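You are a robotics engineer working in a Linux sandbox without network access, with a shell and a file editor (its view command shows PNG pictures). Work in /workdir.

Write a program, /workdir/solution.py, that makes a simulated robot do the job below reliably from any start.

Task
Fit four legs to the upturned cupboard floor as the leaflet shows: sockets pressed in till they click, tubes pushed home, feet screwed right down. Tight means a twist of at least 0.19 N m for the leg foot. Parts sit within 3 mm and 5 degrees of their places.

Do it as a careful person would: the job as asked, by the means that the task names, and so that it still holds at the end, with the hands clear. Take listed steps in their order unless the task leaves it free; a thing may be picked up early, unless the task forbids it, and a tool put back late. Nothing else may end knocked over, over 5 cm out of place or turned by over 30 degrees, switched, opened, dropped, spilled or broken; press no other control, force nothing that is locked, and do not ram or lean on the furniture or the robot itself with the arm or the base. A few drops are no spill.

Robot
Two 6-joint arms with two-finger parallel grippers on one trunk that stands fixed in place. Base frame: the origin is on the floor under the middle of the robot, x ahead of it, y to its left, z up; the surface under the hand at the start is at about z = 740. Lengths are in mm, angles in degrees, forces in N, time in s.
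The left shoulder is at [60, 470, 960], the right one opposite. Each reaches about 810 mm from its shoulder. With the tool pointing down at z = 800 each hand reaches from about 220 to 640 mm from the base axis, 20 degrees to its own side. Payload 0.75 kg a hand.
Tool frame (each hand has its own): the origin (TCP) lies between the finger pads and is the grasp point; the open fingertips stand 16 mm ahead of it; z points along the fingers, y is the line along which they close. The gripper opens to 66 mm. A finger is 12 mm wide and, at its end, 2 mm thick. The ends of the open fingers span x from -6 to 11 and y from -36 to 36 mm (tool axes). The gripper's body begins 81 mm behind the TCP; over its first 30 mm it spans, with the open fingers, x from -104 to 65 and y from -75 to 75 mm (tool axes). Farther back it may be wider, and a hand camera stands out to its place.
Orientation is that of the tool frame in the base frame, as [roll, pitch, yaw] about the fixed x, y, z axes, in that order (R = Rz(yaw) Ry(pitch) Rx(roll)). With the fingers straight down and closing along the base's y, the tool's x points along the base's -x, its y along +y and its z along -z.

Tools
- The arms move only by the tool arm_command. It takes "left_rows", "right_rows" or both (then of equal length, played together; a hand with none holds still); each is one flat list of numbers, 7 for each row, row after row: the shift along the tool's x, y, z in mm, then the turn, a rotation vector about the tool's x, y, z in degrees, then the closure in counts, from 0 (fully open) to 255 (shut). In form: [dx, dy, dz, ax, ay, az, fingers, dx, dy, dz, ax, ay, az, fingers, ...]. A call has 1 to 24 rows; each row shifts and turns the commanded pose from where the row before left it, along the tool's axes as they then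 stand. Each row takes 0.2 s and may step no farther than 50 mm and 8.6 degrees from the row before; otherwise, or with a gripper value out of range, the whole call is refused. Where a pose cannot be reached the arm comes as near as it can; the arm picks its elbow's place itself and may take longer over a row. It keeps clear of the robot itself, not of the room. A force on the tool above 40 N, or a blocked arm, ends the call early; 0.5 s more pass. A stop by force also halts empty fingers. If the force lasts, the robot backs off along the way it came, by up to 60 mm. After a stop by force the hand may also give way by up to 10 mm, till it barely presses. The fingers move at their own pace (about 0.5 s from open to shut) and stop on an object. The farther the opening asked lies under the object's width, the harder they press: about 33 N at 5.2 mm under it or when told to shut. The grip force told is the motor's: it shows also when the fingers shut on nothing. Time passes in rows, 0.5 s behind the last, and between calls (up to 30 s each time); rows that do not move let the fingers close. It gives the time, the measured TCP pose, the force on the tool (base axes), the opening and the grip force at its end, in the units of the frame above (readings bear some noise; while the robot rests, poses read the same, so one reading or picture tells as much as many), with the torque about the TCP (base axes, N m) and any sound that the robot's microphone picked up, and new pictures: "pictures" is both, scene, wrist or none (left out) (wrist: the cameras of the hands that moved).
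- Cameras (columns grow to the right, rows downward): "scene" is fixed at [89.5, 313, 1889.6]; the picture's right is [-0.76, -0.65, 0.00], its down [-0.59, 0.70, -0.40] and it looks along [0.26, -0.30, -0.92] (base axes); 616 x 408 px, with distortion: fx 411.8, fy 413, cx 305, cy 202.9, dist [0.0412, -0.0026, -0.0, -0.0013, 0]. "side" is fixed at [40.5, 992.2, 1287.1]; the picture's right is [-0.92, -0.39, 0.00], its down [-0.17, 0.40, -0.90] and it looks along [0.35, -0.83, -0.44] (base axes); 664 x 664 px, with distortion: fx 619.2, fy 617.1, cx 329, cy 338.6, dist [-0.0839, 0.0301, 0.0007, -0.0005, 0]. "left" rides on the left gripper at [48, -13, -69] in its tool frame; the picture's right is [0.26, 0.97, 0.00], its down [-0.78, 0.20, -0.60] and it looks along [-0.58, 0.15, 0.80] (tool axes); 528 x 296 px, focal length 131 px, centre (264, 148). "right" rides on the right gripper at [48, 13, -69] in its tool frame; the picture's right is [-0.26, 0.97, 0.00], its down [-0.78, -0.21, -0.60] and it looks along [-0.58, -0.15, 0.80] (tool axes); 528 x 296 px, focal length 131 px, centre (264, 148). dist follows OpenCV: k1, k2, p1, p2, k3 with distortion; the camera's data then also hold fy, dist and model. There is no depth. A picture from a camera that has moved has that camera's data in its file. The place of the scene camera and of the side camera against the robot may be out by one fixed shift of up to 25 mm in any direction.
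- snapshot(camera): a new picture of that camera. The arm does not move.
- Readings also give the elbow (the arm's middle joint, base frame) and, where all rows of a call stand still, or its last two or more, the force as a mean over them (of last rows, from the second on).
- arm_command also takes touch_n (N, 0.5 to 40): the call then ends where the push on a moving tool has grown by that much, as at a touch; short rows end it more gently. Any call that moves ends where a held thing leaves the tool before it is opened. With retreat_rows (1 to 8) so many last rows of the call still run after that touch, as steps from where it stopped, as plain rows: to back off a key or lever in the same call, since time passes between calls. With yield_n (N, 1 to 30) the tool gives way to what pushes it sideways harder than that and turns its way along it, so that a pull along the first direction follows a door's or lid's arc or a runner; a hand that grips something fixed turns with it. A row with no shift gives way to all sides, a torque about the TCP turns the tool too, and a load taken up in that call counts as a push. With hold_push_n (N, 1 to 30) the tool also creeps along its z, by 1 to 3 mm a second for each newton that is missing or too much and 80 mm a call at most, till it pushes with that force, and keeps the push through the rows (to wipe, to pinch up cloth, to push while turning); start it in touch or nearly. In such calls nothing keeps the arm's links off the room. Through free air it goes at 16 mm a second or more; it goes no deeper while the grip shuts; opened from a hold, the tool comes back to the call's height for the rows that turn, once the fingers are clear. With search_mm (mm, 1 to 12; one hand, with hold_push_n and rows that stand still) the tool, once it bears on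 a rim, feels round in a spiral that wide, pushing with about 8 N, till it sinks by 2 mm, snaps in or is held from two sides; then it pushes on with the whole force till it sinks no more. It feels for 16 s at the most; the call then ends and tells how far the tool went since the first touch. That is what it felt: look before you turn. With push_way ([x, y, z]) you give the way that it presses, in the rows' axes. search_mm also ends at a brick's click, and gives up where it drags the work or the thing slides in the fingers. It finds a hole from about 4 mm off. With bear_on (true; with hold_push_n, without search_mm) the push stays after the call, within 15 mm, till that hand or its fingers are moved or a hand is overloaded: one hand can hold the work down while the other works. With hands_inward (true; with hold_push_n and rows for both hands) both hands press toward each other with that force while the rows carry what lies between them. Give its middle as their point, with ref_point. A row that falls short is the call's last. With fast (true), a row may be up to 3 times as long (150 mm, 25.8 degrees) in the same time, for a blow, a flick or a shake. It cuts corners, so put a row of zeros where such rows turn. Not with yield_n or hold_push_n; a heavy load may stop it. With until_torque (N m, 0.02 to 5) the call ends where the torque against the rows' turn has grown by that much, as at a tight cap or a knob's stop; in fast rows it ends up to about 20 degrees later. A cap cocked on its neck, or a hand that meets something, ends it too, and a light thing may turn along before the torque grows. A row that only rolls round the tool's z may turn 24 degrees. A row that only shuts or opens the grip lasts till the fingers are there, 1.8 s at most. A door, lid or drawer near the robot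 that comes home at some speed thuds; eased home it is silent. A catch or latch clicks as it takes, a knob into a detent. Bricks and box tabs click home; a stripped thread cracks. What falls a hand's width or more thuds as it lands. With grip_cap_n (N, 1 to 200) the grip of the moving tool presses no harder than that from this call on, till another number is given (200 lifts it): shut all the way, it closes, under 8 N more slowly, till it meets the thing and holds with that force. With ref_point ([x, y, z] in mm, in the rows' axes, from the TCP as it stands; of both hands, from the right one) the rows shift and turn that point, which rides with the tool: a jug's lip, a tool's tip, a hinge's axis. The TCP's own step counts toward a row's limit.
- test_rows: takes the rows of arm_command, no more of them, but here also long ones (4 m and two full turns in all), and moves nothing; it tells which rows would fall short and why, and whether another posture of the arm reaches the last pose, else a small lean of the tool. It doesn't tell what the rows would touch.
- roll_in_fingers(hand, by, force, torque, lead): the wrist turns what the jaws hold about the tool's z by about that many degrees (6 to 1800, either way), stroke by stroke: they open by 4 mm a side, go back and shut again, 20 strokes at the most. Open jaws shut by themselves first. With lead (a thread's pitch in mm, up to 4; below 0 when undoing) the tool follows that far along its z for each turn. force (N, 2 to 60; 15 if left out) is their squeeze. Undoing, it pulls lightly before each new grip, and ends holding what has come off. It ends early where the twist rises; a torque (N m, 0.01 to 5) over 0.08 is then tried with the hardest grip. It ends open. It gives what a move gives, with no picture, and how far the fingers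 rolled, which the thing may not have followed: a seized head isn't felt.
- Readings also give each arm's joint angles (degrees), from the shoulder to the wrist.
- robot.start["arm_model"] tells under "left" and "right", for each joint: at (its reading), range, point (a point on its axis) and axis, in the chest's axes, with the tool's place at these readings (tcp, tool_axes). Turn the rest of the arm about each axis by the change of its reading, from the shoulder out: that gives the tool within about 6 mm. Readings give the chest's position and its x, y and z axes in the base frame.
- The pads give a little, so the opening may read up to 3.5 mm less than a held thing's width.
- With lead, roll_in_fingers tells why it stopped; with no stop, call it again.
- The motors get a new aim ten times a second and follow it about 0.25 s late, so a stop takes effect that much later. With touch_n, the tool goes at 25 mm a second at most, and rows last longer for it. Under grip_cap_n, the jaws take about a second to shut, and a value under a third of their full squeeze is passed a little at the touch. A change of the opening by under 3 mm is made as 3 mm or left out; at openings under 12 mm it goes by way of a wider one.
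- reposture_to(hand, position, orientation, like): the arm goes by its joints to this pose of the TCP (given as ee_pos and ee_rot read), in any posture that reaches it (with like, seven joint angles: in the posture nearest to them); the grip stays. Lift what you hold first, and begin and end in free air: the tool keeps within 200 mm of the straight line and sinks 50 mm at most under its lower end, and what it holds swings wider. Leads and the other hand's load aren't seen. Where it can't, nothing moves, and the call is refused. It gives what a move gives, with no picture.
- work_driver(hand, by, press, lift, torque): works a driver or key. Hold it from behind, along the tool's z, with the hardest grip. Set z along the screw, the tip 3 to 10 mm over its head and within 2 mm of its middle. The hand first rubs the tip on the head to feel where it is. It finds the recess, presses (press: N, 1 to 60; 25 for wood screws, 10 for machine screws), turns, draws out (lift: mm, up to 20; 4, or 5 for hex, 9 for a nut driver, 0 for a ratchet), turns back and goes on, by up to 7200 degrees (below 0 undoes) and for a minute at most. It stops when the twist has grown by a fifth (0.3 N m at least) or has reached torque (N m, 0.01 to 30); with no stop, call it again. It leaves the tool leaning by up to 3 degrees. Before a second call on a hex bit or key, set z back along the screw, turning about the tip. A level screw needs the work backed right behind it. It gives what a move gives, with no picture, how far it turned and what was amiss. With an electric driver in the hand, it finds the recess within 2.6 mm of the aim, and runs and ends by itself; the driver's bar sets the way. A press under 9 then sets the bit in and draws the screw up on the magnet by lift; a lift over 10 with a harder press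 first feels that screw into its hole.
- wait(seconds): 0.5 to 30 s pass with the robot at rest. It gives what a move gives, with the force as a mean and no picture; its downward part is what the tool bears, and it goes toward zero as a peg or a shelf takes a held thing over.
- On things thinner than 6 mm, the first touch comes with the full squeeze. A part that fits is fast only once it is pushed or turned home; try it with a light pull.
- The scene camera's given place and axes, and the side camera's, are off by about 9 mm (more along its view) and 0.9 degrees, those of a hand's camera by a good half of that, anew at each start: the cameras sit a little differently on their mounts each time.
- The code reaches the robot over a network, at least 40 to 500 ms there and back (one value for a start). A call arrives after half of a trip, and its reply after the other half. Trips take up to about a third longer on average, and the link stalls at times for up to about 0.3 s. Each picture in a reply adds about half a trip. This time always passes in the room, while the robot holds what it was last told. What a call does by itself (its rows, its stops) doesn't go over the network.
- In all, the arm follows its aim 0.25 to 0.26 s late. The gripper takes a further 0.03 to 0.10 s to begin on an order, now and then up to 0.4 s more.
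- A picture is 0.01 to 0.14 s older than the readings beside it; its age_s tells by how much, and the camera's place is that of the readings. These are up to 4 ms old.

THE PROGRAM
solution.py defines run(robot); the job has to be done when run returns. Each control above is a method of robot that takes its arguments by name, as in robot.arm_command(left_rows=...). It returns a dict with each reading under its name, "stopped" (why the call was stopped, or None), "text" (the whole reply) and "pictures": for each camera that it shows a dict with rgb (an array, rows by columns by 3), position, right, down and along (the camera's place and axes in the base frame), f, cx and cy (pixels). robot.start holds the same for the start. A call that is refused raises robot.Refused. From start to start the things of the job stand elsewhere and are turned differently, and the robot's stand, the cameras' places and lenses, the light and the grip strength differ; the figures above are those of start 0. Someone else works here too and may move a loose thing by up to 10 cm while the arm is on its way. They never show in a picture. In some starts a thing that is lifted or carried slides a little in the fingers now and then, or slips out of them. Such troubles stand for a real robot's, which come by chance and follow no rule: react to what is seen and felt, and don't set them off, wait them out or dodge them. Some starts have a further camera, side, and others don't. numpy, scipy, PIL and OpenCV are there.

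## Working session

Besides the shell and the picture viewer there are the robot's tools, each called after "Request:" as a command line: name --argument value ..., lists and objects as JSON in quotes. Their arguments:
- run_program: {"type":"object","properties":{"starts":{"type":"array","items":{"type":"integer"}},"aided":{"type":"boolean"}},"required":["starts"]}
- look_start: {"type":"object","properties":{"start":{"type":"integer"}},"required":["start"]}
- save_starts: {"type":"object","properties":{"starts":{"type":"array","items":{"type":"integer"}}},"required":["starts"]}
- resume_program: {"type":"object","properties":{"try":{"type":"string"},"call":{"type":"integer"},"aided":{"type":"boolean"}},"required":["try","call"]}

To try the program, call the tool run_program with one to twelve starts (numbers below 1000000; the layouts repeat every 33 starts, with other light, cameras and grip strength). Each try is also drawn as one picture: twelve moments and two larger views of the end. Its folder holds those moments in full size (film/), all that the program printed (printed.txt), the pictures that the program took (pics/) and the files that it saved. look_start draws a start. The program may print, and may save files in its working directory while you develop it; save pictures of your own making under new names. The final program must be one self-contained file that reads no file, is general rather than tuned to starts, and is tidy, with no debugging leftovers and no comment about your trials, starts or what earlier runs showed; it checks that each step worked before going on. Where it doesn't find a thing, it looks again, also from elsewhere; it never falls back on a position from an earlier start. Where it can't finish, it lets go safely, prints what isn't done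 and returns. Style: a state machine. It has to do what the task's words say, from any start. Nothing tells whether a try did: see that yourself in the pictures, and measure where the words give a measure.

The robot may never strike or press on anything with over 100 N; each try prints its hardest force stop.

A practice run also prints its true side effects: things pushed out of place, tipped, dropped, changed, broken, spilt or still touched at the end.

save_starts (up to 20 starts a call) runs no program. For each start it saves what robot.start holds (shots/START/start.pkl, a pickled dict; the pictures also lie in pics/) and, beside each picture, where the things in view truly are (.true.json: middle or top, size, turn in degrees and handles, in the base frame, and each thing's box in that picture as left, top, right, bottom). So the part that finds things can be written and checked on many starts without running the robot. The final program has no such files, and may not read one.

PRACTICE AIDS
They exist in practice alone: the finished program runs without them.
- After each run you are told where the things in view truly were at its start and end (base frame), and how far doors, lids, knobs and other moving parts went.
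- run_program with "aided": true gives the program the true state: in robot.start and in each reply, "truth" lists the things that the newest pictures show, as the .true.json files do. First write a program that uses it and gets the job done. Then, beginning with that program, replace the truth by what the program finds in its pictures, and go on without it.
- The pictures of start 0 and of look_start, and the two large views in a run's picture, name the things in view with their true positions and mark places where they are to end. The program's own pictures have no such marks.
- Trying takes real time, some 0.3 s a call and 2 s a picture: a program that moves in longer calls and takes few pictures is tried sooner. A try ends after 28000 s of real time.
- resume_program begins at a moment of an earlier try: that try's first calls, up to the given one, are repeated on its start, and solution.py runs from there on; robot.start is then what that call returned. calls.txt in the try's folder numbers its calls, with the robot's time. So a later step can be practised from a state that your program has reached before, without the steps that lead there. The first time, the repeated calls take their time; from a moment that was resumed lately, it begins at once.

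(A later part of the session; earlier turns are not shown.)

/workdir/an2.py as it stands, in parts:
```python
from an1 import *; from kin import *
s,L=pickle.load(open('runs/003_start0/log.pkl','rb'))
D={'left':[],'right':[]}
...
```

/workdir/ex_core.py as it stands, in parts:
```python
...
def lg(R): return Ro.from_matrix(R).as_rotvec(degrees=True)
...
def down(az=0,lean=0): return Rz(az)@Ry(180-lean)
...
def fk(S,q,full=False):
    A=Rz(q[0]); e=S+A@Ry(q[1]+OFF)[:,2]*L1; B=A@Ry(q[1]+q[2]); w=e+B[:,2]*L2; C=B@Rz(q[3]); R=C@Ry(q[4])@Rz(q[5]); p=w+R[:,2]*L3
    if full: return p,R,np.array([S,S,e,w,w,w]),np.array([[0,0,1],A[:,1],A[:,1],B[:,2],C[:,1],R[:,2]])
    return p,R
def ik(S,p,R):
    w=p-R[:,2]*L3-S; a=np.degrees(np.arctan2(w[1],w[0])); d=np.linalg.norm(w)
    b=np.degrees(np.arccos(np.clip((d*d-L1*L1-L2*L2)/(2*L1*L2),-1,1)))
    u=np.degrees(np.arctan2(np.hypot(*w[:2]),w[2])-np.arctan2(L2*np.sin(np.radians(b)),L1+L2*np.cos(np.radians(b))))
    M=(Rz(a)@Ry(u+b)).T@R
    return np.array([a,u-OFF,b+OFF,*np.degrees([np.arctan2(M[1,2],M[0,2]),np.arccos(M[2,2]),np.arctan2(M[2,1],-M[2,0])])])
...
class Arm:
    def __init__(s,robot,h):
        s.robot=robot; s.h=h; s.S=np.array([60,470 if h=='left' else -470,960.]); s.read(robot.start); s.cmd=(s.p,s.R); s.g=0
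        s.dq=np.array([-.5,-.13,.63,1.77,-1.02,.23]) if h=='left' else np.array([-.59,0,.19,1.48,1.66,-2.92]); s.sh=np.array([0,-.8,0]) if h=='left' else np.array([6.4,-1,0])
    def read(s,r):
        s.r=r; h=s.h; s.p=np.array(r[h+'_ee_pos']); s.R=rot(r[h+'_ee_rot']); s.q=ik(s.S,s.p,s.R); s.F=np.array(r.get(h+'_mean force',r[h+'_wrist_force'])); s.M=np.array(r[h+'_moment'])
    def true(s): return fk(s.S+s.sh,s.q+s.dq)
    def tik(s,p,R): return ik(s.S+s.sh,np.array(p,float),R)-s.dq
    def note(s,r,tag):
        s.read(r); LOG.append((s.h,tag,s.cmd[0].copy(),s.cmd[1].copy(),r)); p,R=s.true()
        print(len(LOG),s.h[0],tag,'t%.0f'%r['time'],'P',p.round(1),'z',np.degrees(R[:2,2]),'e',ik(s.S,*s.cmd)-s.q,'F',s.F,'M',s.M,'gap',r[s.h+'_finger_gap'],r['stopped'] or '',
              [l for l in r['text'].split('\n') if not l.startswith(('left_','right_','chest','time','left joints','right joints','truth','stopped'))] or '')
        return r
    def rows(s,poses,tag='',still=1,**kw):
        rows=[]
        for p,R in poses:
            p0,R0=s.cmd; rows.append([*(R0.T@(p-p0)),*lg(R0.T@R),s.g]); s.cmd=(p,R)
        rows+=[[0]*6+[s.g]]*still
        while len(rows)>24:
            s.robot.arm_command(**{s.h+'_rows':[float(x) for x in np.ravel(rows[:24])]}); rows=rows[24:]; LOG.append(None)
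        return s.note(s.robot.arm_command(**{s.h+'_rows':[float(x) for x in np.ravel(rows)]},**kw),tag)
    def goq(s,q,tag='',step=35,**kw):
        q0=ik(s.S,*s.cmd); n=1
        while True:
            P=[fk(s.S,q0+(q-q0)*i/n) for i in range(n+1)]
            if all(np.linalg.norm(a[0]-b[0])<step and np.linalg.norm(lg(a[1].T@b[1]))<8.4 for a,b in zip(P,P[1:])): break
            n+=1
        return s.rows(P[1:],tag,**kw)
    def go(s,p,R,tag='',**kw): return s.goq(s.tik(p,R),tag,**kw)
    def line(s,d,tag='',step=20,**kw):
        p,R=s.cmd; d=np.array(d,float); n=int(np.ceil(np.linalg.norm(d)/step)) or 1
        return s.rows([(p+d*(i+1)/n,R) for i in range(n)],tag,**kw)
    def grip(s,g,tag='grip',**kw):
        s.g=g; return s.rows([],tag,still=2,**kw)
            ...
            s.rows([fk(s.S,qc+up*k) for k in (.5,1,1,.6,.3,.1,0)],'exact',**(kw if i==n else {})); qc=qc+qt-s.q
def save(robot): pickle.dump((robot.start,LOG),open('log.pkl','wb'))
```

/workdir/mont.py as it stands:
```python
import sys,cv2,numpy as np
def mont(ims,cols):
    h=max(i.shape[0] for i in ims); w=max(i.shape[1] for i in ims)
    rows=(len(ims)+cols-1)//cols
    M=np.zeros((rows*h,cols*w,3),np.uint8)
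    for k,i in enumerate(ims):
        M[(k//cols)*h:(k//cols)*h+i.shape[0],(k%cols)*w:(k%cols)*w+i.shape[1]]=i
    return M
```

```bash
cd /workdir; head -48 runs/004_start0/printed.txt | sed "s/\['stops so far[^]]*\]//" | cut -c1-330
```

```text
1 r repost t1 P [ 331.40 -398.50 1044.50] z [-0.90 -0.14] e [-0.16 -0.99 -0.14 -0.11  0.22 -0.24] F [ 5.90  2.50  2.10] M [ 0.06 -0.03 -0.08] gap 66.0  
2 l repost t3 P [ 398.10  161.30  886.20] z [-1.34  1.25] e [ 0.05 -1.74  0.02 -0.03 -0.11  0.33] F [ 7.50 -7.40 -0.80] M [ 0.06  0.02  0.05] gap 66.0  
3 l grip t5 P [ 397.50  161.60  885.10] z [-1.27  1.19] e [ 0.07 -1.66 -0.34 -0.03  0.27  0.23] F [ 7.95 -7.55 -0.99] M [ 0.03  0.12  0.10] gap 0.0  
4 l rnd t6 P [ 396.10  160.00  891.80] z [-2.10  0.24] e [ 0.20 -1.85 -1.16 -0.14  0.16  0.28] F [-0.18 -0.34 -5.03] M [ 0.01 -0.12  0.07] gap 0.0  
5 l rnd t8 P [ 398.60  169.10  888.50] z [-1.09  2.65] e [ 0.14 -0.49 -0.34 -0.01  0.01 -0.45] F [ 2.37 -2.11  1.93] M [ 0.03  0.11 -0.10] gap 0.0  
6 l rnd t10 P [ 395.80  169.40  892.10] z [-2.05  1.07] e [ 0.30 -1.69 -0.50 -0.38  0.32  0.44] F [ 8.17 -7.31 -1.78] M [-0.04 -0.09  0.06] gap 0.0  
7 l rnd t11 P [ 394.20  156.40  897.40] z [-1.17 -0.26] e [-0.21 -0.51 -1.50 -0.07  0.19  0.14] F [-4.77  4.71 -1.22] M [ 0.07 -0.01  0.05] gap 0.0  
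8 l rnd t13 P [ 395.10  171.40  889.50] z [-0.90  2.57] e [ 0.26 -0.61 -0.30  0.06  0.21  0.11] F [ 1.66 -2.15  1.65] M [-0.11 -0.03  0.12] gap 0.0  
9 l rnd t15 P [ 402.70  163.70  898.00] z [ 0.23  0.72] e [ 0.29 -0.58 -1.09 -0.07  0.01 -0.13] F [-4.42  3.92 -0.27] M [ 0.10  0.05 -0.11] gap 0.0  
10 l rnd t16 P [ 390.90  168.00  881.00] z [-2.71  1.99] e [-0.17 -0.17 -0.48 -0.06 -0.01 -0.11] F [-0.35  0.66  2.22] M [ 0.04 -0.03 -0.04] gap 0.0  
11 l rnd t18 P [ 401.40  166.70  888.00] z [ 0.14  1.49] e [ 0.07 -1.30 -1.47 -0.13  0.24  0.26] F [ 1.63 -2.03 -3.58] M [ 0.05  0.09  0.11] gap 0.0  
12 l rnd t20 P [ 383.30  160.80  885.20] z [-2.95  2.00] e [-0.14 -0.03 -0.59 -0.17  0.08 -0.32] F [ 0.06  0.27  2.26] M [-0.03 -0.08 -0.09] gap 0.0  
13 l rnd t21 P [ 396.20  159.50  889.90] z [-0.13  1.04] e [ 0.17 -1.83 -0.94  0.16 -0.04 -0.28] F [ 0.89 -0.77 -3.87] M [ 0.06  0.09 -0.09] gap 0.0  
14 l rnd t23 P [ 399.70  156.00  894.80] z [ 0.23  0.16] e [ 0.23 -1.68 -1.02 -0.05  0.02  0.28] F [-1.04  0.03 -4.14] M [ 0.00 -0.09  0.05] gap 0.0  
15 l rnd t25 P [ 391.30  155.20  886.40] z [-2.10  0.56] e [-0.17 -0.33 -0.51 -0.09  0.21  0.21] F [ 0.32  0.57  2.26] M [-0.01 -0.10  0.04] gap 0.0  
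16 l rnd t26 P [ 392.60  160.40  883.90] z [-1.87  1.65] e [ 0.38 -0.35 -0.51 -0.15  0.09  0.09] F [-1.38  0.83  2.12] M [-0.03  0.03 -0.05] gap 0.0  
17 l rnd t28 P [ 399.90  172.30  883.40] z [-1.86  1.77] e [ 0.25 -1.49 -0.44 -0.13  0.10 -0.04] F [ 7.78 -7.09 -1.57] M [ 0.07  0.10 -0.02] gap 0.0  
18 l rnd t30 P [ 395.00  165.80  883.60] z [-1.77  1.68] e [-0.08 -1.38 -1.14 -0.06  0.08 -0.00] F [ 0.53  0.51 -3.10] M [-0.02  0.07 -0.07] gap 0.0  
19 l roll t33 P [ 395.70  164.70  885.40] z [-1.66  1.45] e [-0.08 -1.31 -0.85  0.04 -0.04  0.32] F [-1.61  1.38 -2.82] M [ 0.01 -0.07  0.08] gap 0.0  
20 l roll t37 P [ 396.30  163.70  886.40] z [-1.52  1.31] e [-0.06 -1.30 -0.66  0.06 -0.04 -0.68] F [ 0.38 -0.13 -1.80] M [ 0.04  0.04 -0.11] gap 0.0  
21 l roll t40 P [ 396.50  163.90  886.90] z [-1.41  1.33] e [-0.05 -1.23 -0.70 -0.04 -0.01  0.22] F [-0.69  0.39 -1.62] M [ 0.04  0.11  0.08] gap 0.0  
22 l up t41 P [ 404.70  168.20  792.30] z [-0.22  1.01] e [ 0.11 -0.45  0.21  0.24 -0.58 -0.10] F [ 0.90 -1.50  2.70] M [ 0.02  0.08  0.08] gap 0.0  
23 l exact t44 P [ 399.50  163.10  775.90] z [-0.59  0.59] e [-0.23 -0.56  0.09 -0.06 -0.36 -0.29] F [ 1.30  0.80  2.80] M [ 0.10  0.02 -0.09] gap 0.0  
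24 l exact t46 P [ 398.80  160.10  779.20] z [ 0.06 -0.20] e [-0.18 -0.43 -0.37  0.07  0.14  0.05] F [-0.30 -0.20  1.90] M [ 0.09  0.06  0.04] gap 0.0  
25 l exact t48 P [ 399.60  162.20  778.60] z [-0.09  0.38] e [-0.25 -0.50 -0.57 -0.22  0.09 -0.06] F [-2.00  3.10  2.10] M [ 0.11  0.04 -0.11] gap 0.0  
26 l press t50 P [ 400.20  161.30  773.50] z [ 0.12  0.30] e [-0.19 -0.21 -0.43 -0.34 -0.13  0.19] F [ 0.37  1.73  6.61] M [ 0.07  0.14 -0.09] gap 0.0  
27 l press t52 P [ 400.40  161.20  773.40] z [ 0.12  0.30] e [-0.20  0.70 -0.30 -0.37 -1.17  0.23] F [-5.48  6.43 18.90] M [ 0.23  0.22 -0.08] gap 0.0  
28 l press t54 P [ 400.50  161.10  773.30] z [ 0.19  0.23] e [-0.20  1.69 -0.33 -0.39 -2.04  0.26] F [-14.22  13.83  31.45] M [ 0.16  0.14 -0.05] gap 0.0  
29 l press t55 P [ 402.70  162.40  773.70] z [ 0.19 -0.05] e [-0.59  2.72 -0.31 -0.15 -2.89  0.24] F [ 1.70 -1.00 -0.10] M [ 0.13  0.03  0.04] gap 0.0 stopped in row 4 (left hand): the force on the tool passed its limit at 42 N (the readings are from after the stop); the commanded pose is now the measured one 
30 l press t57 P [ 403.10  161.20  773.50] z [ 0.47 -0.33] e [-0.52  3.75 -0.43 -0.15 -3.40  0.22] F [-3.37  3.92  9.86] M [ 0.13  0.15  0.09] gap 0.0  
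31 l press t59 P [ 403.20  161.10  773.40] z [ 0.47 -0.33] e [-0.52  4.75 -0.48 -0.18 -4.35  0.27] F [-5.88  6.32 22.29] M [ 0.43  0.42  0.13] gap 0.0  
32 l press t61 P [ 403.30  161.00  773.40] z [ 0.55 -0.40] e [-0.52  5.82 -0.67 -0.21 -5.13  0.30] F [-11.57  10.89  34.71] M [ 0.66  0.55  0.06] gap 0.0  
33 l lift t63 P [ 398.40  165.80  818.70] z [-0.74  0.87] e [-0.52  1.40 -0.32 -0.05 -2.86 -0.06] F [ 0.72  0.01 -4.77] M [-0.09 -0.05  0.01] gap 0.0  
34 l up t64 P [ 406.80  169.10  818.70] z [ 0.59  0.55] e [-0.06  2.78  0.33  0.04 -3.02  0.28] F [ 0.90 -2.00  2.00] M [ 0.01  0.03  0.14] gap 0.0  
35 l exact t66 P [ 402.00  165.10  805.00] z [ 0.09  0.29] e [-0.52  3.07  0.09 -0.34 -3.29 -0.16] F [-1.30  2.10  2.40] M [ 0.08  0.02 -0.10] gap 0.0  
36 l exact t68 P [ 400.50  160.50  780.00] z [-0.01  0.03] e [-0.60  3.05  0.14 -0.36 -3.34 -0.04] F [-0.20  1.10  2.10] M [ 0.03 -0.04 -0.12] gap 0.0  
37 l touch t70 P [ 400.70  160.20  773.70] z [-0.09 -0.05] e [-0.64  6.14 -0.19 -0.34 -6.10  0.00] F [ 0.40 -1.40  2.10] M [-0.03 -0.08  0.03] gap 0.0 stopped in row 5 (left hand): the force on the tool changed by as much as was asked; the commanded pose now lies on the row's line, as far along as the tool got 
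38 l after t71 P [ 400.70  160.20  773.70] z [-0.09 -0.05] e [-0.64  6.14 -0.19 -0.34 -6.10  0.10] F [ 0.77 -1.12  1.48] M [ 0.13  0.05  0.03] gap 0.0  
39 l hold t76 P [ 402.50  157.70  773.40] z [ 0.41 -0.69] e [-0.62  6.07 -0.13 -0.16 -5.30 -0.01] F [-7.33  6.50 24.78] M [ 0.50  0.40 -0.01] gap 0.0  
40 l after t77 P [ 402.50  157.70  773.40] z [ 0.41 -0.69] e [-0.62  6.07 -0.13 -0.16 -5.30 -0.01] F [-8.00  7.36 27.32] M [ 0.50  0.38  0.04] gap 0.0  
41 l lift t79 P [ 398.20  162.00  777.70] z [-0.79  0.37] e [-0.67  2.75  0.15 -0.02 -3.86 -0.19] F [ 2.86 -2.11 -4.79] M [-0.03 -0.02  0.00] gap 0.0  
42 l lift t81 P [ 397.30  163.60  805.30] z [-1.03  0.84] e [-0.66  2.30  0.47 -0.14 -4.23 -0.11] F [ 0.08  0.89 -4.42] M [-0.07 -0.02 -0.07] gap 0.0  
43 l repost t82 P [ 394.10  166.50  830.70] z [-1.92  1.52] e [-0.18 -1.83 -1.06  0.18  0.46 -0.03] F [-0.20  0.30 -5.20] M [-0.02 -0.09  0.08] gap 0.0  
44 l up t83 P [ 405.00  167.30  791.60] z [ 0.13  0.79] e [ 0.20 -0.44  0.02  0.16 -0.00  0.03] F [ 0.40 -0.90  3.10] M [ 0.02  0.05  0.10] gap 0.0  
45 l exact t85 P [ 400.20  163.00  776.40] z [-0.45  0.60] e [-0.24 -0.54  0.17 -0.18 -0.36 -0.23] F [ 0.80 -0.20  3.60] M [ 0.10  0.02 -0.13] gap 0.0  
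46 l exact t87 P [ 399.70  160.50  780.10] z [ 0.20 -0.04] e [-0.21 -0.35 -0.16 -0.32 -0.03 -0.14] F [ 1.90 -1.40  3.30] M [ 0.07  0.04 -0.14] gap 0.0  
47 l hard t89 P [ 399.60  160.50  773.60] z [ 0.12 -0.13] e [-0.25  2.52 -0.07 -0.28 -3.00 -0.01] F [-11.48  11.30  34.19] M [ 0.18  0.08  0.05] gap 0.0 stopped in row 5 (left hand): the force on the tool passed its limit at 42 N (the readings are from after the stop); the commanded pose is now the measured one 
48 l hard t90 P [ 402.00  157.80  773.80] z [ 0.76 -0.90] e [-0.27  6.42 -0.42 -0.22 -5.56  0.01] F [-14.07  12.42  37.39] M [ 0.09  0.03  0.03] gap 0.0 stopped in row 5 (left hand): the force on the tool passed its limit at 44 N (the readings are from after the stop); the commanded pose is now the measured one 
```

```bash
cd /workdir; python3 - <<'E'
s=open('ex_core.py').read()
s=s.replace("def save(robot)","""    def anchor(s): s.cmd=(s.p,s.R); s.dir=np.zeros(6)
    def fine(s,p,R,n=4,tag='fine',**kw):
        qt=s.tik(p,R)
        for i in range(n):
            e=qt-s.q; pt,Rt=s.true()
            if np.linalg.norm(pt-p)<.6 and np.linalg.norm(lg(Rt.T@R))<.5: break
            act=abs(e)>np.array([.04,.05,.06,.15,.1,.3]); sg=np.sign(e)
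            s.goq(ik(s.S,*s.cmd)+act*(e+(sg-s.dir)*DB),tag,step=12,still=1)
        if kw: s.rows([],tag,**kw)
    def press(s,f,tag='press',n=4,**kw):
        p,R,P,A=fk(s.S,s.q,1); t=np.array([A[i]@np.cross(p-P[i],[0,0,-f])/1000 for i in range(6)]); q0=ik(s.S,*s.cmd); d=t/np.array([6,6,6,2,2,1])
        return s.rows([fk(s.S,q0+d*(i+1)/n) for i in range(n)],tag,still=2,**kw)
DB=np.array([.2,.6,.45,.15,.25,.3])
def save(robot)""")
s=s.replace("s.cmd=(s.p,s.R); s.g=0","s.cmd=(s.p,s.R); s.g=0; s.dir=np.zeros(6)")
s=s.replace("""p0,R0=s.cmd; rows.append""","""s.dir=np.clip(s.dir+(ik(s.S,p,R)-ik(s.S,*s.cmd))/DB,-1,1); p0,R0=s.cmd; rows.append""")
s=s.replace("        return r\n    def rows","""        if r['stopped']: s.anchor()
        for t in r.get('truth',[]) if isinstance(r.get('truth'),list) else r.get('truth',{}).get('things',[]):
            if r.get('pictures') and (np.linalg.norm(np.array(t['centre'])-p)<100 or 'panel' in t['name']): print('     ',t['name'],t['centre'],t['yaw'],t['tilt'],t['foot_top_z'])
        return r
    def rows""")
s=s.replace("'truth','stopped'","'truth','stop'").replace("'e',ik(s.S,*s.cmd)-s.q,","").replace("r['stopped'] or ''","(r['stopped'] or '')[:400]")
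open('ex_core.py','w').write(s)
E
cat ex_core.py > solution.py; cat >> solution.py <<'E'
def run(robot):
    try: main(robot)
    finally: save(robot)
def main(robot):
    a=Arm(robot,'left'); b=Arm(robot,'right'); W=dict(pictures='wrist')
    b.go([330,-400,1050],down(20))
    R=down(-30)
    a.go([337,345,900],R); a.go([337,345,810],R); a.fine([337,345,800],R); a.fine([337,345,779],R,**W)
    a.grip(255,**W); a.line([0,0,70],'lift',**W)
    a.go([380,60,860],R,**W)
    b.go([330,-120,930],down(50,30)); b.go([380,10,880],down(65,55),**W)
    a.go([380,60,860],down(-120),'seen'); b.rows([],'seen',**W)
    b.go([330,-120,960],down(50,30)); b.go([330,-400,1050],down(20))
    R=down(-40)
    a.go([375,215,830],R); a.fine([375,215,800],R,**W)
    for i in range(7): a.line([0,0,-4],'down',step=2,still=2)
    for i in range(4): a.press(6)
    a.rows([],'look',**W)
    a.press(-24); a.grip(0); a.line([0,0,60],'up',**W)
E
```

```text
(no output)
```

Request:
run_program --starts '[0]' --aided true

```text
start 0: the program ran to its end; ended at 69 s after 40 calls; force stops 0; side effects: none; picture: runs/005_start0/film.png
truly, at the start (base frame, mm): leg tube middle [370.0, -288.0, 800.0], turned -32.0 degrees; leg tube middle [438.0, -185.0, 800.0], turned 93.0 degrees; leg tube middle [513.0, -230.0, 800.0], turned -90.0 degrees; leg tube middle [687.0, -216.0, 800.0], turned 116.0 degrees; leg socket middle [337.0, 345.0, 763.0], turned -90.0 degrees; leg foot middle [551.0, 469.0, 760.0], turned -7.0 degrees; leg socket middle [425.0, 345.0, 763.0], turned -90.0 degrees; leg foot middle [520.0, 565.0, 760.0], turned -49.0 degrees; leg socket middle [513.0, 345.0, 763.0], turned -90.0 degrees; leg foot middle [315.0, -378.0, 760.0], turned 99.0 degrees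; leg socket middle [758.0, 349.0, 760.0], turned 98.0 degrees; leg foot middle [531.0, -339.0, 760.0], turned -80.0 degrees; cupboard floor panel middle [460.0, 59.0, 758.0], turned -90.0 degrees
truly, at the end (base frame, mm): leg tube middle [370.0, -288.0, 800.0], turned -32.0 degrees; leg tube middle [438.0, -185.0, 800.0], turned 93.0 degrees; leg tube middle [513.0, -230.0, 800.0], turned -90.0 degrees; leg tube middle [687.0, -216.0, 800.0], turned 116.0 degrees; leg socket middle [375.0, 214.0, 767.0], turned -112.0 degrees; leg foot middle [551.0, 469.0, 760.0], turned -7.0 degrees; leg socket middle [425.0, 345.0, 763.0], turned -90.0 degrees; leg foot middle [520.0, 565.0, 760.0], turned -49.0 degrees; leg socket middle [513.0, 345.0, 763.0], turned -90.0 degrees; leg foot middle [315.0, -378.0, 760.0], turned 99.0 degrees; leg socket middle [758.0, 349.0, 760.0], turned 98.0 degrees; leg foot middle [531.0, -339.0, 760.0], turned -80.0 degrees; cupboard floor panel middle [460.0, 59.0, 758.0], turned -90.0 degrees; leaflet middle [800.0, 78.0, 873.0], turned -82.0 degrees
0.03] F [ 7.00 -5.90 -3.70] M [ 0.02  0.07 -0.07] gap 39.2  
23 l fine t43 P [ 374.50  214.80  801.00] z [ 0.18 -0.13] F [ 1.00 -1.40  3.50] M [ 0.02  0.13 -0.02] gap 38.9  
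24 l fine t44 P [ 374.70  215.50  799.90] z [-0.36  0.32] F [-5.50  4.60  1.80] M [-0.10 -0.06 -0.03] gap 38.9  
25 l fine t45 P [ 374.90  215.40  800.00] z [-0.28  0.26] F [-6.12  4.75  1.61] M [-0.06 -0.05 -0.06] gap 38.9  
      leg socket [372.0, 217.0, 783.0] -108.0 1 [762.0, 805.0]
      cupboard floor panel [460.0, 59.0, 758.0] -90.0 0 [740.0, 776.0]
26 l down t47 P [ 375.20  215.10  796.70] z [-0.37  0.32] F [-5.12  3.50  2.18] M [ 0.04  0.06 -0.07] gap 38.9  
27 l down t48 P [ 375.90  214.70  795.40] z [-0.29  0.25] F [-4.05  3.02  7.17] M [ 0.11  0.20 -0.07] gap 38.9  
28 l down t50 P [ 377.00  213.40  791.90] z [-0.05 -0.09] F [-3.80  2.38  6.23] M [ 0.01  0.05 -0.01] gap 38.9  
29 l down t51 P [ 377.10  213.20  790.70] z [-0.05 -0.09] F [-3.69  1.82  9.85] M [ 0.16  0.23 -0.01] gap 38.9  
30 l down t53 P [ 377.10  213.20  787.70] z [-0.06 -0.10] F [-3.95  2.63 13.63] M [ 0.22  0.32 -0.05] gap 38.8  
31 l down t54 P [ 378.50  212.00  786.60] z [ 0.32 -0.42] F [-5.17  2.88 16.86] M [ 0.24  0.30 -0.01] gap 38.8  
32 l down t56 P [ 379.40  211.10  785.80] z [ 0.55 -0.61] F [-6.87  4.65 21.75] M [ 0.15  0.20  0.04] gap 38.8  
33 l press t58 P [ 379.60  211.10  785.40] z [ 0.63 -0.68] F [-3.98  2.90 24.13] M [ 0.30  0.24 -0.02] gap 38.6  
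34 l press t59 P [ 380.00  211.10  784.60] z [ 0.64 -0.68] F [-6.33  3.76 26.10] M [ 0.12  0.17  0.05] gap 38.6  
35 l press t61 P [ 379.70  211.20  781.40] z [ 0.63 -0.69] F [-4.34  2.60 25.18] M [ 0.09 -0.07  0.05] gap 38.3  
36 l press t63 P [ 379.80  211.20  781.30] z [ 0.55 -0.63] F [-3.78  2.02 28.34] M [ 0.06 -0.08  0.02] gap 38.3  
37 l look t64 P [ 379.80  211.20  781.30] z [ 0.55 -0.63] F [-3.89  2.31 29.01] M [ 0.01 -0.12  0.01] gap 38.3  
      leg socket [376.0, 214.0, 768.0] -113.0 5 [744.0, 791.0]
      cupboard floor panel [460.0, 59.0, 758.0] -90.0 0 [740.0, 776.0]
38 l press t66 P [ 379.60  211.20  781.30] z [ 0.55 -0.63] F [-3.24  1.36 12.88] M [ 0.05 -0.06  0.01] gap 38.3  
39 l grip t68 P [ 378.70  212.70  776.80] z [ 0.08 -0.26] F [-0.69 -0.07  6.29] M [ 0.08  0.05  0.05] gap 66.0  
40 l up t69 P [ 372.30  218.60  822.70] z [-1.37  0.97] F [-0.50 -0.20 -4.80] M [-0.10 -0.03  0.05] gap 66.0  
      leg socket [375.0, 214.0, 767.0] -112.0 2 [746.0, 789.0]
      cupboard floor panel [460.0, 59.0, 758.0] -90.0 0 [740.0, 776.0]
```

```bash
cd /workdir; head -38 runs/005_start0/printed.txt | grep -v panel | cut -c1-200; cat > show.py <<'E'
import pickle,cv2,sys,numpy as np
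from mont import *
# show.py run gamma scale cols [crop x0 x1 y0 y1] -- ids
run=sys.argv[1]; gam=float(sys.argv[2]); sc=float(sys.argv[3]); cols=int(sys.argv[4]); x0,x1,y0,y1=map(int,sys.argv[5:9]); ids=list(map(int,sys.argv[9:]))
s,L=pickle.load(open(run+'/log.pkl','rb')); ims=[]
for i,l in enumerate(L):
    if l and l[0] in l[4].get('pictures',{}) and (not ids or i+1 in ids):
        im=l[4]['pictures'][l[0]]['rgb'][y0:y1,x0:x1,::-1]; im=(255*(im/255.)**gam).astype(np.uint8)
        im=cv2.resize(im,None,fx=sc,fy=sc,interpolation=cv2.INTER_CUBIC); cv2.putText(im,str(i+1),(5,25),0,0.9,(0,255,0),2); ims.append(im)
cv2.imwrite('v/a.png',mont(ims,cols))
E
python3 show.py runs/005_start0 0.6 2 3 130 400 0 230
```

```text
1 r  t2 P [ 331.90 -398.40 1047.60] z [-0.18  0.62] F [ 6.00  2.90  2.20] M [ 0.07 -0.02 -0.08] gap 66.0  
2 l  t5 P [ 336.50  341.60  899.30] z [-0.33 -0.56] F [ 7.10 -4.50 -0.90] M [ 0.05  0.07  0.05] gap 66.0  
3 l  t7 P [ 338.30  340.80  813.60] z [ 0.42 -0.93] F [ 2.10 -0.60  3.70] M [ 0.05  0.09 -0.06] gap 66.0  
4 l fine t8 P [ 336.60  344.40  799.40] z [ 0.12 -0.05] F [ 1.40 -0.50  2.40] M [ 0.01  0.14 -0.10] gap 66.0  
5 l fine t9 P [ 336.80  344.60  800.40] z [-0.40  0.26] F [-3.20  1.30  1.00] M [ 0.02  0.10 -0.07] gap 66.0  
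6 l fine t10 P [ 338.10  344.50  800.80] z [ 0.38 -0.19] F [ 5.70 -2.90 -4.10] M [ 0.00  0.10 -0.02] gap 66.0  
7 l fine t11 P [ 335.30  346.60  799.30] z [-0.09  0.18] F [ 1.50 -0.80  2.40] M [-0.05 -0.06 -0.03] gap 66.0  
8 l fine t13 P [ 334.80  345.20  777.90] z [-0.58  0.12] F [-2.30  1.00  3.00] M [ 0.09  0.08  0.05] gap 66.0  
9 l fine t14 P [ 339.80  345.50  781.10] z [ 0.58 -0.41] F [ 3.60 -2.00 -5.10] M [-0.05 -0.02  0.00] gap 66.0  
10 l fine t15 P [ 334.80  345.20  778.30] z [-0.52  0.41] F [-2.20  2.00  2.20] M [-0.06 -0.10 -0.04] gap 66.0  
11 l fine t16 P [ 338.50  342.90  779.50] z [ 0.56 -0.30] F [ 3.60 -2.50 -4.80] M [ 0.07  0.08  0.01] gap 66.0  
12 l fine t17 P [ 338.60  342.90  779.60] z [ 0.56 -0.30] F [ 2.38 -2.21 -4.34] M [ 0.07  0.07  0.06] gap 66.0  
      leg socket [337.0, 345.0, 763.0] -90.0 0 [743.0, 784.0]
      leg socket [425.0, 345.0, 763.0] -90.0 0 [743.0, 784.0]
13 l grip t19 P [ 338.90  342.70  780.00] z [ 0.50 -0.60] F [ 1.23 -1.43 -0.58] M [ 0.05  0.07  0.01] gap 39.2  
      leg socket [336.0, 344.0, 764.0] -91.0 0 [743.0, 785.0]
      leg socket [425.0, 345.0, 763.0] -90.0 0 [743.0, 784.0]
14 l lift t21 P [ 338.40  346.60  845.00] z [ 0.10 -0.02] F [-0.40  0.30 -6.60] M [-0.09 -0.05 -0.01] gap 39.2  
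      leg socket [335.0, 348.0, 829.0] -91.0 1 [808.0, 850.0]
15 l  t23 P [ 378.60   59.50  862.70] z [-0.19 -0.16] F [-7.40 10.60 -0.10] M [-0.03 -0.05 -0.07] gap 39.2  
      leg socket [375.0, 61.0, 845.0] -91.0 1 [824.0, 866.0]
16 r  t26 P [ 332.40 -120.50  936.50] z [ 18.77  22.05] F [ 0.90  0.40  4.00] M [-0.09  0.07  0.06] gap 66.0  
17 r  t29 P [ 378.50    7.40  879.40] z [ 19.67  42.24] F [-3.20 -6.30  4.10] M [ 0.09  0.05  0.07] gap 66.0  
      leg socket [376.0, 60.0, 845.0] -91.0 1 [824.0, 866.0]
18 l seen t32 P [ 390.20   66.20  862.70] z [-0.04 -0.37] F [ 1.90  2.80  1.80] M [-0.17  0.29  0.26] gap 39.2  
19 r seen t33 P [ 377.60    8.70  878.40] z [ 19.72  42.30] F [-2.96 -3.87  1.38] M [ 0.20 -0.31  0.03] gap 66.0  
      leg socket [392.0, 69.0, 845.0] -179.0 1 [824.0, 866.0]
20 r  t36 P [ 331.80 -120.10  957.70] z [ 18.61  21.72] F [ 5.10  6.30 -0.70] M [ 0.10 -0.01  0.04] gap 66.0  
21 r  t39 P [ 328.40 -400.00 1045.20] z [-0.76  0.13] F [-0.20  0.40 -3.70] M [-0.05 -0.08 -0.11] gap 66.0  
22 l  t42 P [ 373.90  211.60  826.20] z [-0.63  0.03] F [ 7.00 -5.90 -3.70] M [ 0.02  0.07 -0.07] gap 39.2  
23 l fine t43 P [ 374.50  214.80  801.00] z [ 0.18 -0.13] F [ 1.00 -1.40  3.50] M [ 0.02  0.13 -0.02] gap 38.9  
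24 l fine t44 P [ 374.70  215.50  799.90] z [-0.36  0.32] F [-5.50  4.60  1.80] M [-0.10 -0.06 -0.03] gap 38.9  
```

View /workdir/v/a.png

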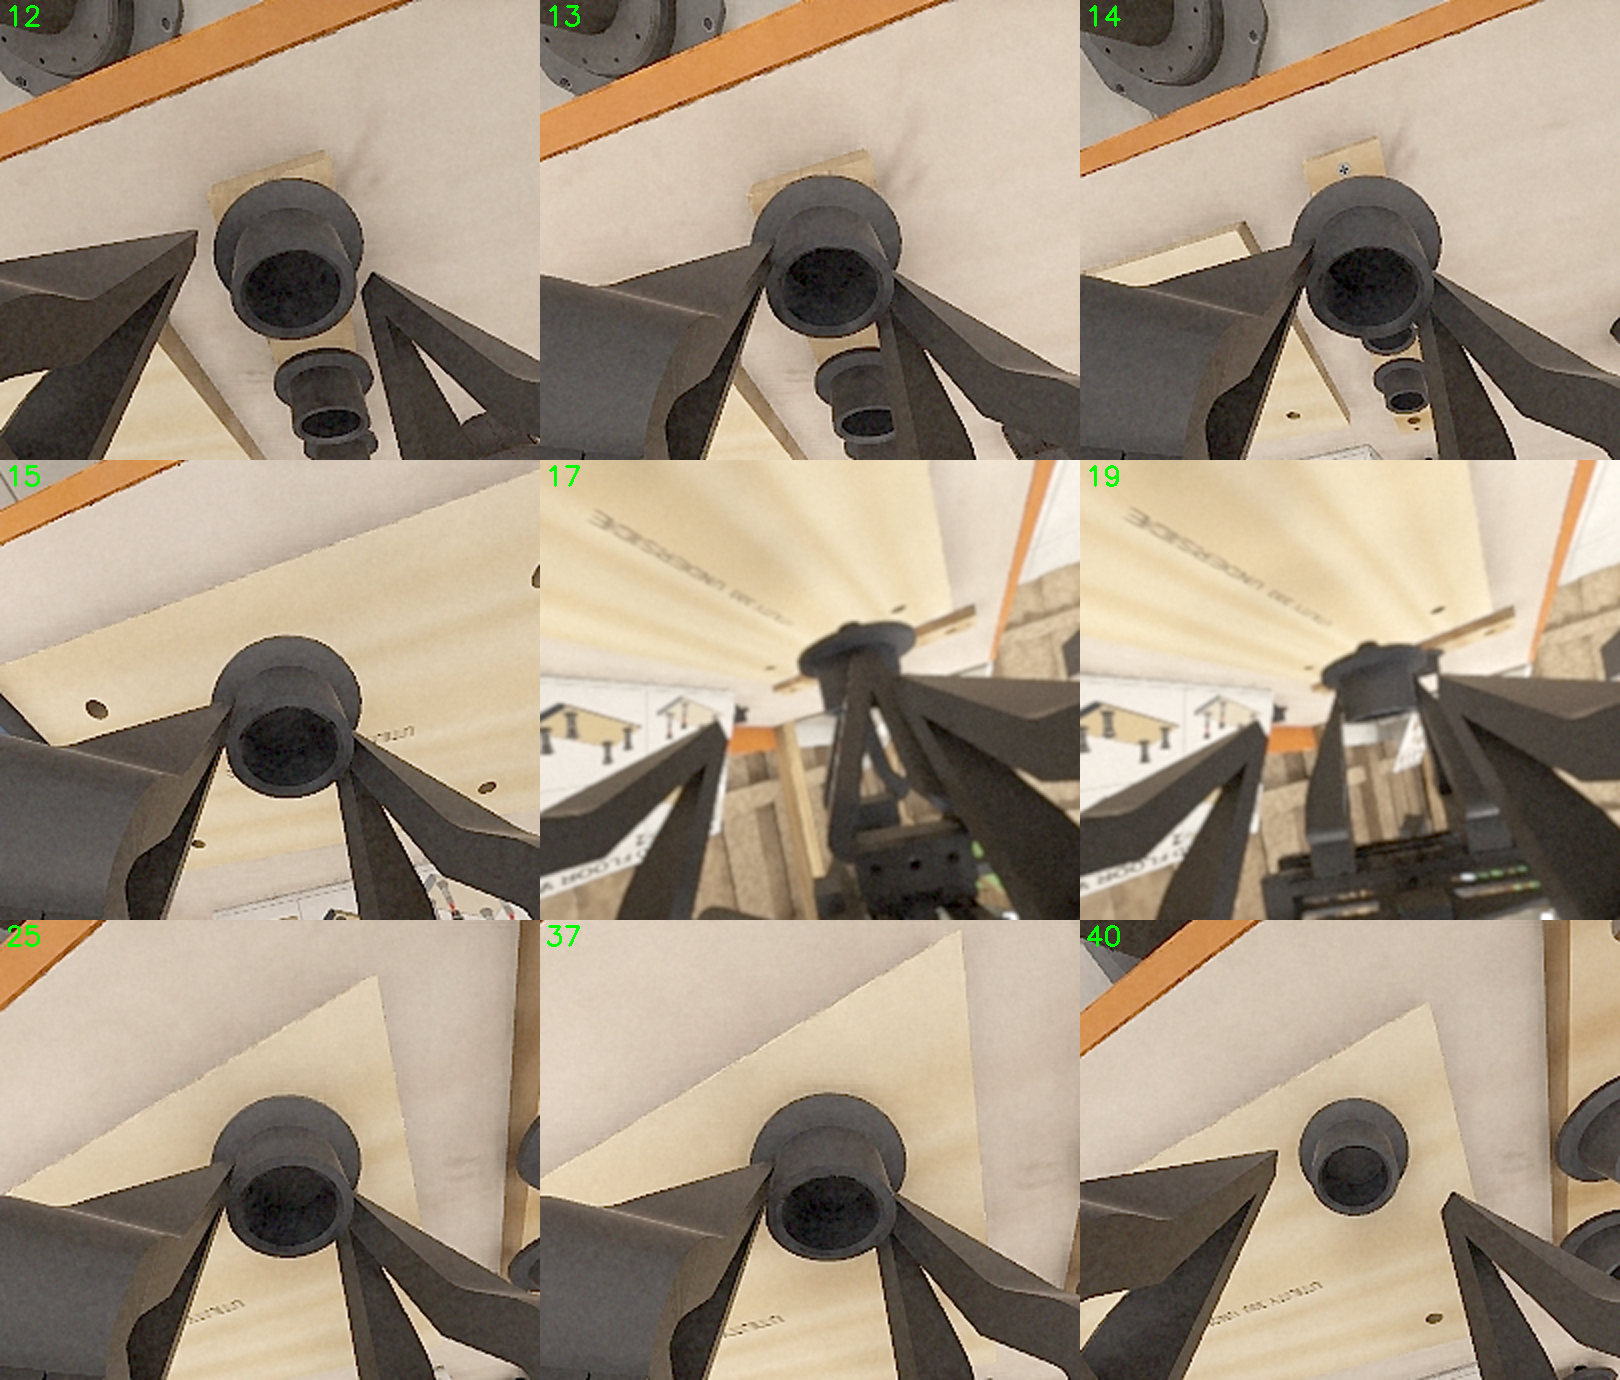

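```bash
cd /workdir; sed -i 's/^DB=.*/DB=np.array([.15,.4,.35,.12,.2,.25])/' ex_core.py; cat ex_core.py > solution.py; cat >> solution.py <<'E'
def run(robot):
    try: main(robot)
    finally: save(robot)
def main(robot):
    a=Arm(robot,'left'); b=Arm(robot,'right'); W=dict(pictures='wrist')
    R=down(-40); a.grip(255)
    a.fine([376,214,810],R,n=2); a.line([0,0,-24],'down',step=4)
    a.line([0,0,-8],'down',step=2)
    for i in range(8):
        r=a.press(5)
        if r['stopped']: break
    a.rows([],'look',**W)
    a.line([0,0,80],'up',step=15); a.anchor(); a.grip(0,**W)
    a.go([330,400,1000],down(-20))
    R=down(30)
    b.go([370,-288,950],R); b.go([370,-288,880],R); b.fine([370,-288,875],R,n=2); b.fine([370,-288,845],R,n=3,**W)
    b.grip(255,**W); b.line([0,0,140],'lift',**W)
    R=down(55)
    b.go([370,0,980],R); b.go([370,0,890],R); b.fine([370,0,872],R,**W)
    b.line([0,0,-16],'touch',step=2,touch_n=5,**W); b.grip(0); b.line([0,0,100],'up',**W); b.go([330,-400,1050],down(20))
    R=down(-55)
    a.go([370,0,1000],R); a.go([370,0,900],R,**W)
E
```

```text
(no output)
```

Request:
resume_program --try "005_start0" --call 40 --aided true

```text
start 0: the program ran to its end; ended at 136 s after 39 calls; force stops 0; side effects: none; picture: runs/006_start0/film.png
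truly, at the start (base frame, mm): leg tube middle [370.0, -288.0, 800.0], turned -32.0 degrees; leg tube middle [438.0, -185.0, 800.0], turned 93.0 degrees; leg tube middle [513.0, -230.0, 800.0], turned -90.0 degrees; leg tube middle [687.0, -216.0, 800.0], turned 116.0 degrees; leg socket middle [337.0, 345.0, 763.0], turned -90.0 degrees; leg foot middle [551.0, 469.0, 760.0], turned -7.0 degrees; leg socket middle [425.0, 345.0, 763.0], turned -90.0 degrees; leg foot middle [520.0, 565.0, 760.0], turned -49.0 degrees; leg socket middle [513.0, 345.0, 763.0], turned -90.0 degrees; leg foot middle [315.0, -378.0, 760.0], turned 99.0 degrees; leg socket middle [758.0, 349.0, 760.0], turned 98.0 degrees; leg foot middle [531.0, -339.0, 760.0], turned -80.0 degrees; cupboard floor panel middle [460.0, 59.0, 758.0], turned -90.0 degrees
truly, at the end (base frame, mm): leg tube middle [369.0, -3.0, 818.0], turned -7.0 degrees; leg tube middle [438.0, -185.0, 800.0], turned 93.0 degrees; leg tube middle [513.0, -230.0, 800.0], turned -90.0 degrees; leg tube middle [687.0, -216.0, 800.0], turned 116.0 degrees; leg socket middle [361.0, 221.0, 766.0], turned -111.0 degrees; leg foot middle [551.0, 469.0, 760.0], turned -7.0 degrees; leg socket middle [425.0, 345.0, 763.0], turned -90.0 degrees; leg foot middle [520.0, 565.0, 760.0], turned -49.0 degrees; leg socket middle [513.0, 345.0, 763.0], turned -90.0 degrees; leg foot middle [315.0, -378.0, 760.0], turned 99.0 degrees; leg socket middle [758.0, 349.0, 760.0], turned 98.0 degrees; leg foot middle [531.0, -339.0, 760.0], turned -80.0 degrees; cupboard floor panel middle [451.0, 68.0, 758.0], turned -88.0 degrees; leaflet middle [800.0, 78.0, 873.0], turned -82.0 degrees
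1.0, 68.0, 758.0] -88.0 0 [740.0, 776.0]
26 r lift t112 P [ 371.30 -284.50  983.30] z [-0.27  0.47] F [ 0.60 -1.30 -5.70] M [ 0.09 -0.04  0.01] gap 32.2  
      leg tube [369.0, -285.0, 935.0] -31.0 1 [874.0, 995.0]
      cupboard floor panel [451.0, 68.0, 758.0] -88.0 0 [740.0, 776.0]
27 r  t115 P [369.40  -1.00 977.70] z [ 0.09 -0.93] F [ -8.60 -13.20  -3.60] M [ 0.06 -0.03 -0.04] gap 32.2  
28 r  t116 P [370.30  -0.90 875.50] z [-0.31 -1.87] F [10.30 15.60 -0.60] M [-0.05  0.12  0.08] gap 32.2  
29 r fine t117 P [369.80  -0.60 872.60] z [ 0.07  0.24] F [10.10 15.40 -1.00] M [-0.11 -0.02  0.03] gap 32.2  
30 r fine t118 P [ 370.10    0.20  879.30] z [-0.08  0.22] F [ -7.80 -12.70  -1.90] M [ 0.03  0.05  0.01] gap 32.2  
31 r fine t119 P [371.10  -0.10 871.30] z [ 0.33  0.41] F [ 1.80  2.60  2.60] M [-0.01  0.04  0.02] gap 32.2  
32 r fine t120 P [369.90  -1.50 871.90] z [ 0.04 -0.12] F [ -8.60 -13.30  -0.80] M [ 0.10 -0.02  0.06] gap 32.2  
33 r fine t121 P [370.00  -1.30 872.00] z [ 0.04 -0.12] F [ -7.74 -13.58  -1.35] M [ 0.10  0.02  0.07] gap 32.2  
      leg tube [369.0, -3.0, 824.0] -7.0 0 [764.0, 884.0]
      cupboard floor panel [451.0, 68.0, 758.0] -88.0 0 [740.0, 776.0]
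34 r touch t124 P [370.50  -0.30 866.30] z [ 0.04 -0.13] F [ -7.10 -10.20  -1.00] M [ 0.03 -0.13 -0.03] gap 32.2 stopped in row 8 (right hand): the force on the tool changed by as much as was asked; the commanded pose now lies on the row's line, as far along as the tool got 
      leg tube [369.0, -3.0, 818.0] -7.0 0 [758.0, 878.0]
      cupboard floor panel [451.0, 68.0, 758.0] -88.0 0 [740.0, 776.0]
35 r grip t125 P [370.30  -0.50 866.50] z [-0.02 -0.20] F [-2.92 -4.75 -0.52] M [ 0.07 -0.01 -0.01] gap 66.0  
36 r up t127 P [ 371.50    1.10  970.20] z [-0.03 -0.07] F [ -9.70 -13.90  -4.50] M [ 0.10 -0.03 -0.07] gap 66.0  
      cupboard floor panel [451.0, 68.0, 758.0] -88.0 0 [740.0, 776.0]
37 r  t131 P [ 330.80 -397.00 1050.80] z [-0.31  0.69] F [ 5.40  3.30  3.60] M [-0.01  0.09 -0.07] gap 66.0  
38 l  t135 P [  381.40    19.40  1011.10] z [ 0.75 -0.13] F [-3.30  5.20 -0.20] M [-0.11 -0.01 -0.10] gap 65.8  ['left hand out of reach, approached as far as the arm can: row 15 (row 15: the arm is stretched; short by 20.0 mm and 2.0 degrees)']
39 l  t136 P [ 385.00   14.10  899.50] z [ 0.36  0.93] F [ 11.60 -15.80   0.20] M [ 0.03  0.08 -0.12] gap 65.8  
      leg tube [369.0, -3.0, 818.0] -7.0 0 [758.0, 878.0]
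      cupboard floor panel [451.0, 68.0, 758.0] -88.0 0 [740.0, 776.0]
```

```bash
cd /workdir; head -34 runs/006_start0/printed.txt | cut -c1-200;  python3 show.py runs/006_start0 0.7 2 3 130 400 0 230
```

```text
1 l grip t70 P [ 372.90  218.00  824.20] z [-1.14  0.78] F [ 1.24 -1.20 -4.26] M [ 0.00  0.07  0.04] gap 0.0  
2 l fine t72 P [ 380.10  212.90  817.20] z [ 0.96 -0.58] F [ 1.10  0.20  2.20] M [ 0.04  0.12 -0.05] gap 0.0  
3 l fine t73 P [ 376.70  214.10  808.30] z [-0.09 -0.12] F [ 0.50 -0.10  2.20] M [-0.01 -0.08  0.01] gap 0.0  
4 l down t75 P [ 377.60  212.90  786.00] z [-0.13 -0.18] F [ 0.90 -0.70  4.10] M [ 0.11  0.05  0.04] gap 0.0  
5 l down t77 P [ 376.90  213.20  780.40] z [-0.29 -0.06] F [-3.40  3.40 10.80] M [ 0.21  0.21  0.06] gap 0.0  
6 l press t79 P [ 376.70  213.40  780.10] z [-0.29 -0.06] F [-3.01  3.11 14.56] M [-0.03  0.03  0.06] gap 0.0  
7 l press t80 P [ 376.70  213.50  779.90] z [-0.29 -0.06] F [-3.98  3.61 18.44] M [ 0.00  0.00  0.07] gap 0.0  
8 l press t82 P [ 376.70  213.50  778.60] z [-0.08 -0.12] F [  0.23   0.77  19.62] M [ 0.16  0.20  0.05] gap 0.0  ['heard: snap']
9 l press t84 P [ 376.70  213.50  778.50] z [-0.17  0.09] F [-3.79  4.54 21.27] M [ 0.02 -0.12 -0.15] gap 0.0  
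10 l press t86 P [ 376.80  213.50  778.30] z [-0.17  0.09] F [-0.99  2.72 24.88] M [-0.01 -0.15 -0.12] gap 0.0  
11 l press t88 P [ 376.80  213.50  778.40] z [-0.10  0.02] F [-0.49  1.54 28.52] M [ 0.01 -0.04  0.06] gap 0.0  
12 l press t90 P [ 376.80  213.50  778.40] z [-0.10  0.02] F [-2.00  2.65 31.55] M [-0.05 -0.12 -0.08] gap 0.0  
13 l press t92 P [ 376.80  213.50  778.30] z [-0.10  0.02] F [-1.69  2.57 34.84] M [ 0.02 -0.12  0.06] gap 0.0  
14 l look t93 P [ 376.90  213.50  778.30] z [-0.10  0.02] F [-1.84  2.49 35.41] M [ 0.02 -0.18 -0.01] gap 0.0  
      leg socket [375.0, 215.0, 765.0] -113.0 0 [745.0, 786.0]
      cupboard floor panel [460.0, 59.0, 758.0] -90.0 0 [740.0, 776.0]
15 l up t95 P [ 353.40  229.30  822.10] z [-4.55  3.57] F [ 2.80 -2.20 -4.00] M [-0.09 -0.08 -0.03] gap 0.0  
16 l grip t96 P [ 353.90  229.00  823.40] z [-4.35  3.48] F [ 3.12 -2.21 -4.33] M [ 0.01  0.04  0.01] gap 65.8  
      leg socket [361.0, 221.0, 766.0] -111.0 0 [745.0, 786.0]
      cupboard floor panel [451.0, 68.0, 758.0] -88.0 0 [740.0, 776.0]
17 l  t99 P [  331.40   397.30  1003.30] z [ 1.03 -0.92] F [ 6.20 -3.00  2.10] M [ 0.04 -0.10  0.12] gap 65.8  
18 r  t101 P [ 366.10 -290.80  950.20] z [-0.14 -0.47] F [-5.50 -4.70 -1.70] M [-0.01  0.09  0.07] gap 66.0  
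19 r  t102 P [ 371.50 -287.30  884.50] z [ 0.60  0.09] F [ 2.10  0.70  2.90] M [-0.03  0.12 -0.05] gap 66.0  
20 r fine t103 P [ 370.40 -287.90  874.70] z [ 0.03  0.10] F [ 0.50  1.90  2.70] M [-0.06  0.02 -0.06] gap 66.0  
21 r fine t105 P [ 370.30 -288.20  844.10] z [ 0.12  0.18] F [ 1.30  0.70  2.90] M [-0.04  0.07 -0.09] gap 66.0  
22 r fine t106 P [ 368.60 -289.20  844.40] z [-0.55 -0.28] F [-5.60 -4.40  0.40] M [ 0.05 -0.08 -0.01] gap 66.0  
23 r fine t107 P [ 371.30 -286.80  845.10] z [ 0.21  0.23] F [-0.40 -1.70 -2.70] M [-0.02  0.07 -0.02] gap 66.0  
24 r fine t108 P [ 371.50 -286.60  845.30] z [ 0.20  0.23] F [-0.85 -0.78 -3.46] M [-0.04  0.08 -0.04] gap 66.0  
      leg tube [370.0, -288.0, 800.0] -32.0 0 [740.0, 860.0]
      cupboard floor panel [451.0, 68.0, 758.0] -88.0 0 [740.0, 776.0]
25 r grip t109 P [ 371.80 -285.90  845.50] z [ 0.29  0.29] F [-0.33 -0.64 -1.16] M [ 0.01  0.10  0.02] gap 32.2  
      leg tube [370.0, -287.0, 800.0] -32.0 1 [740.0, 861.0]
      cupboard floor panel [451.0, 68.0, 758.0] -88.0 0 [740.0, 776.0]
26 r lift t112 P [ 371.30 -284.50  983.30] z [-0.27  0.47] F [ 0.60 -1.30 -5.70] M [ 0.09 -0.04  0.01] gap 32.2  
```

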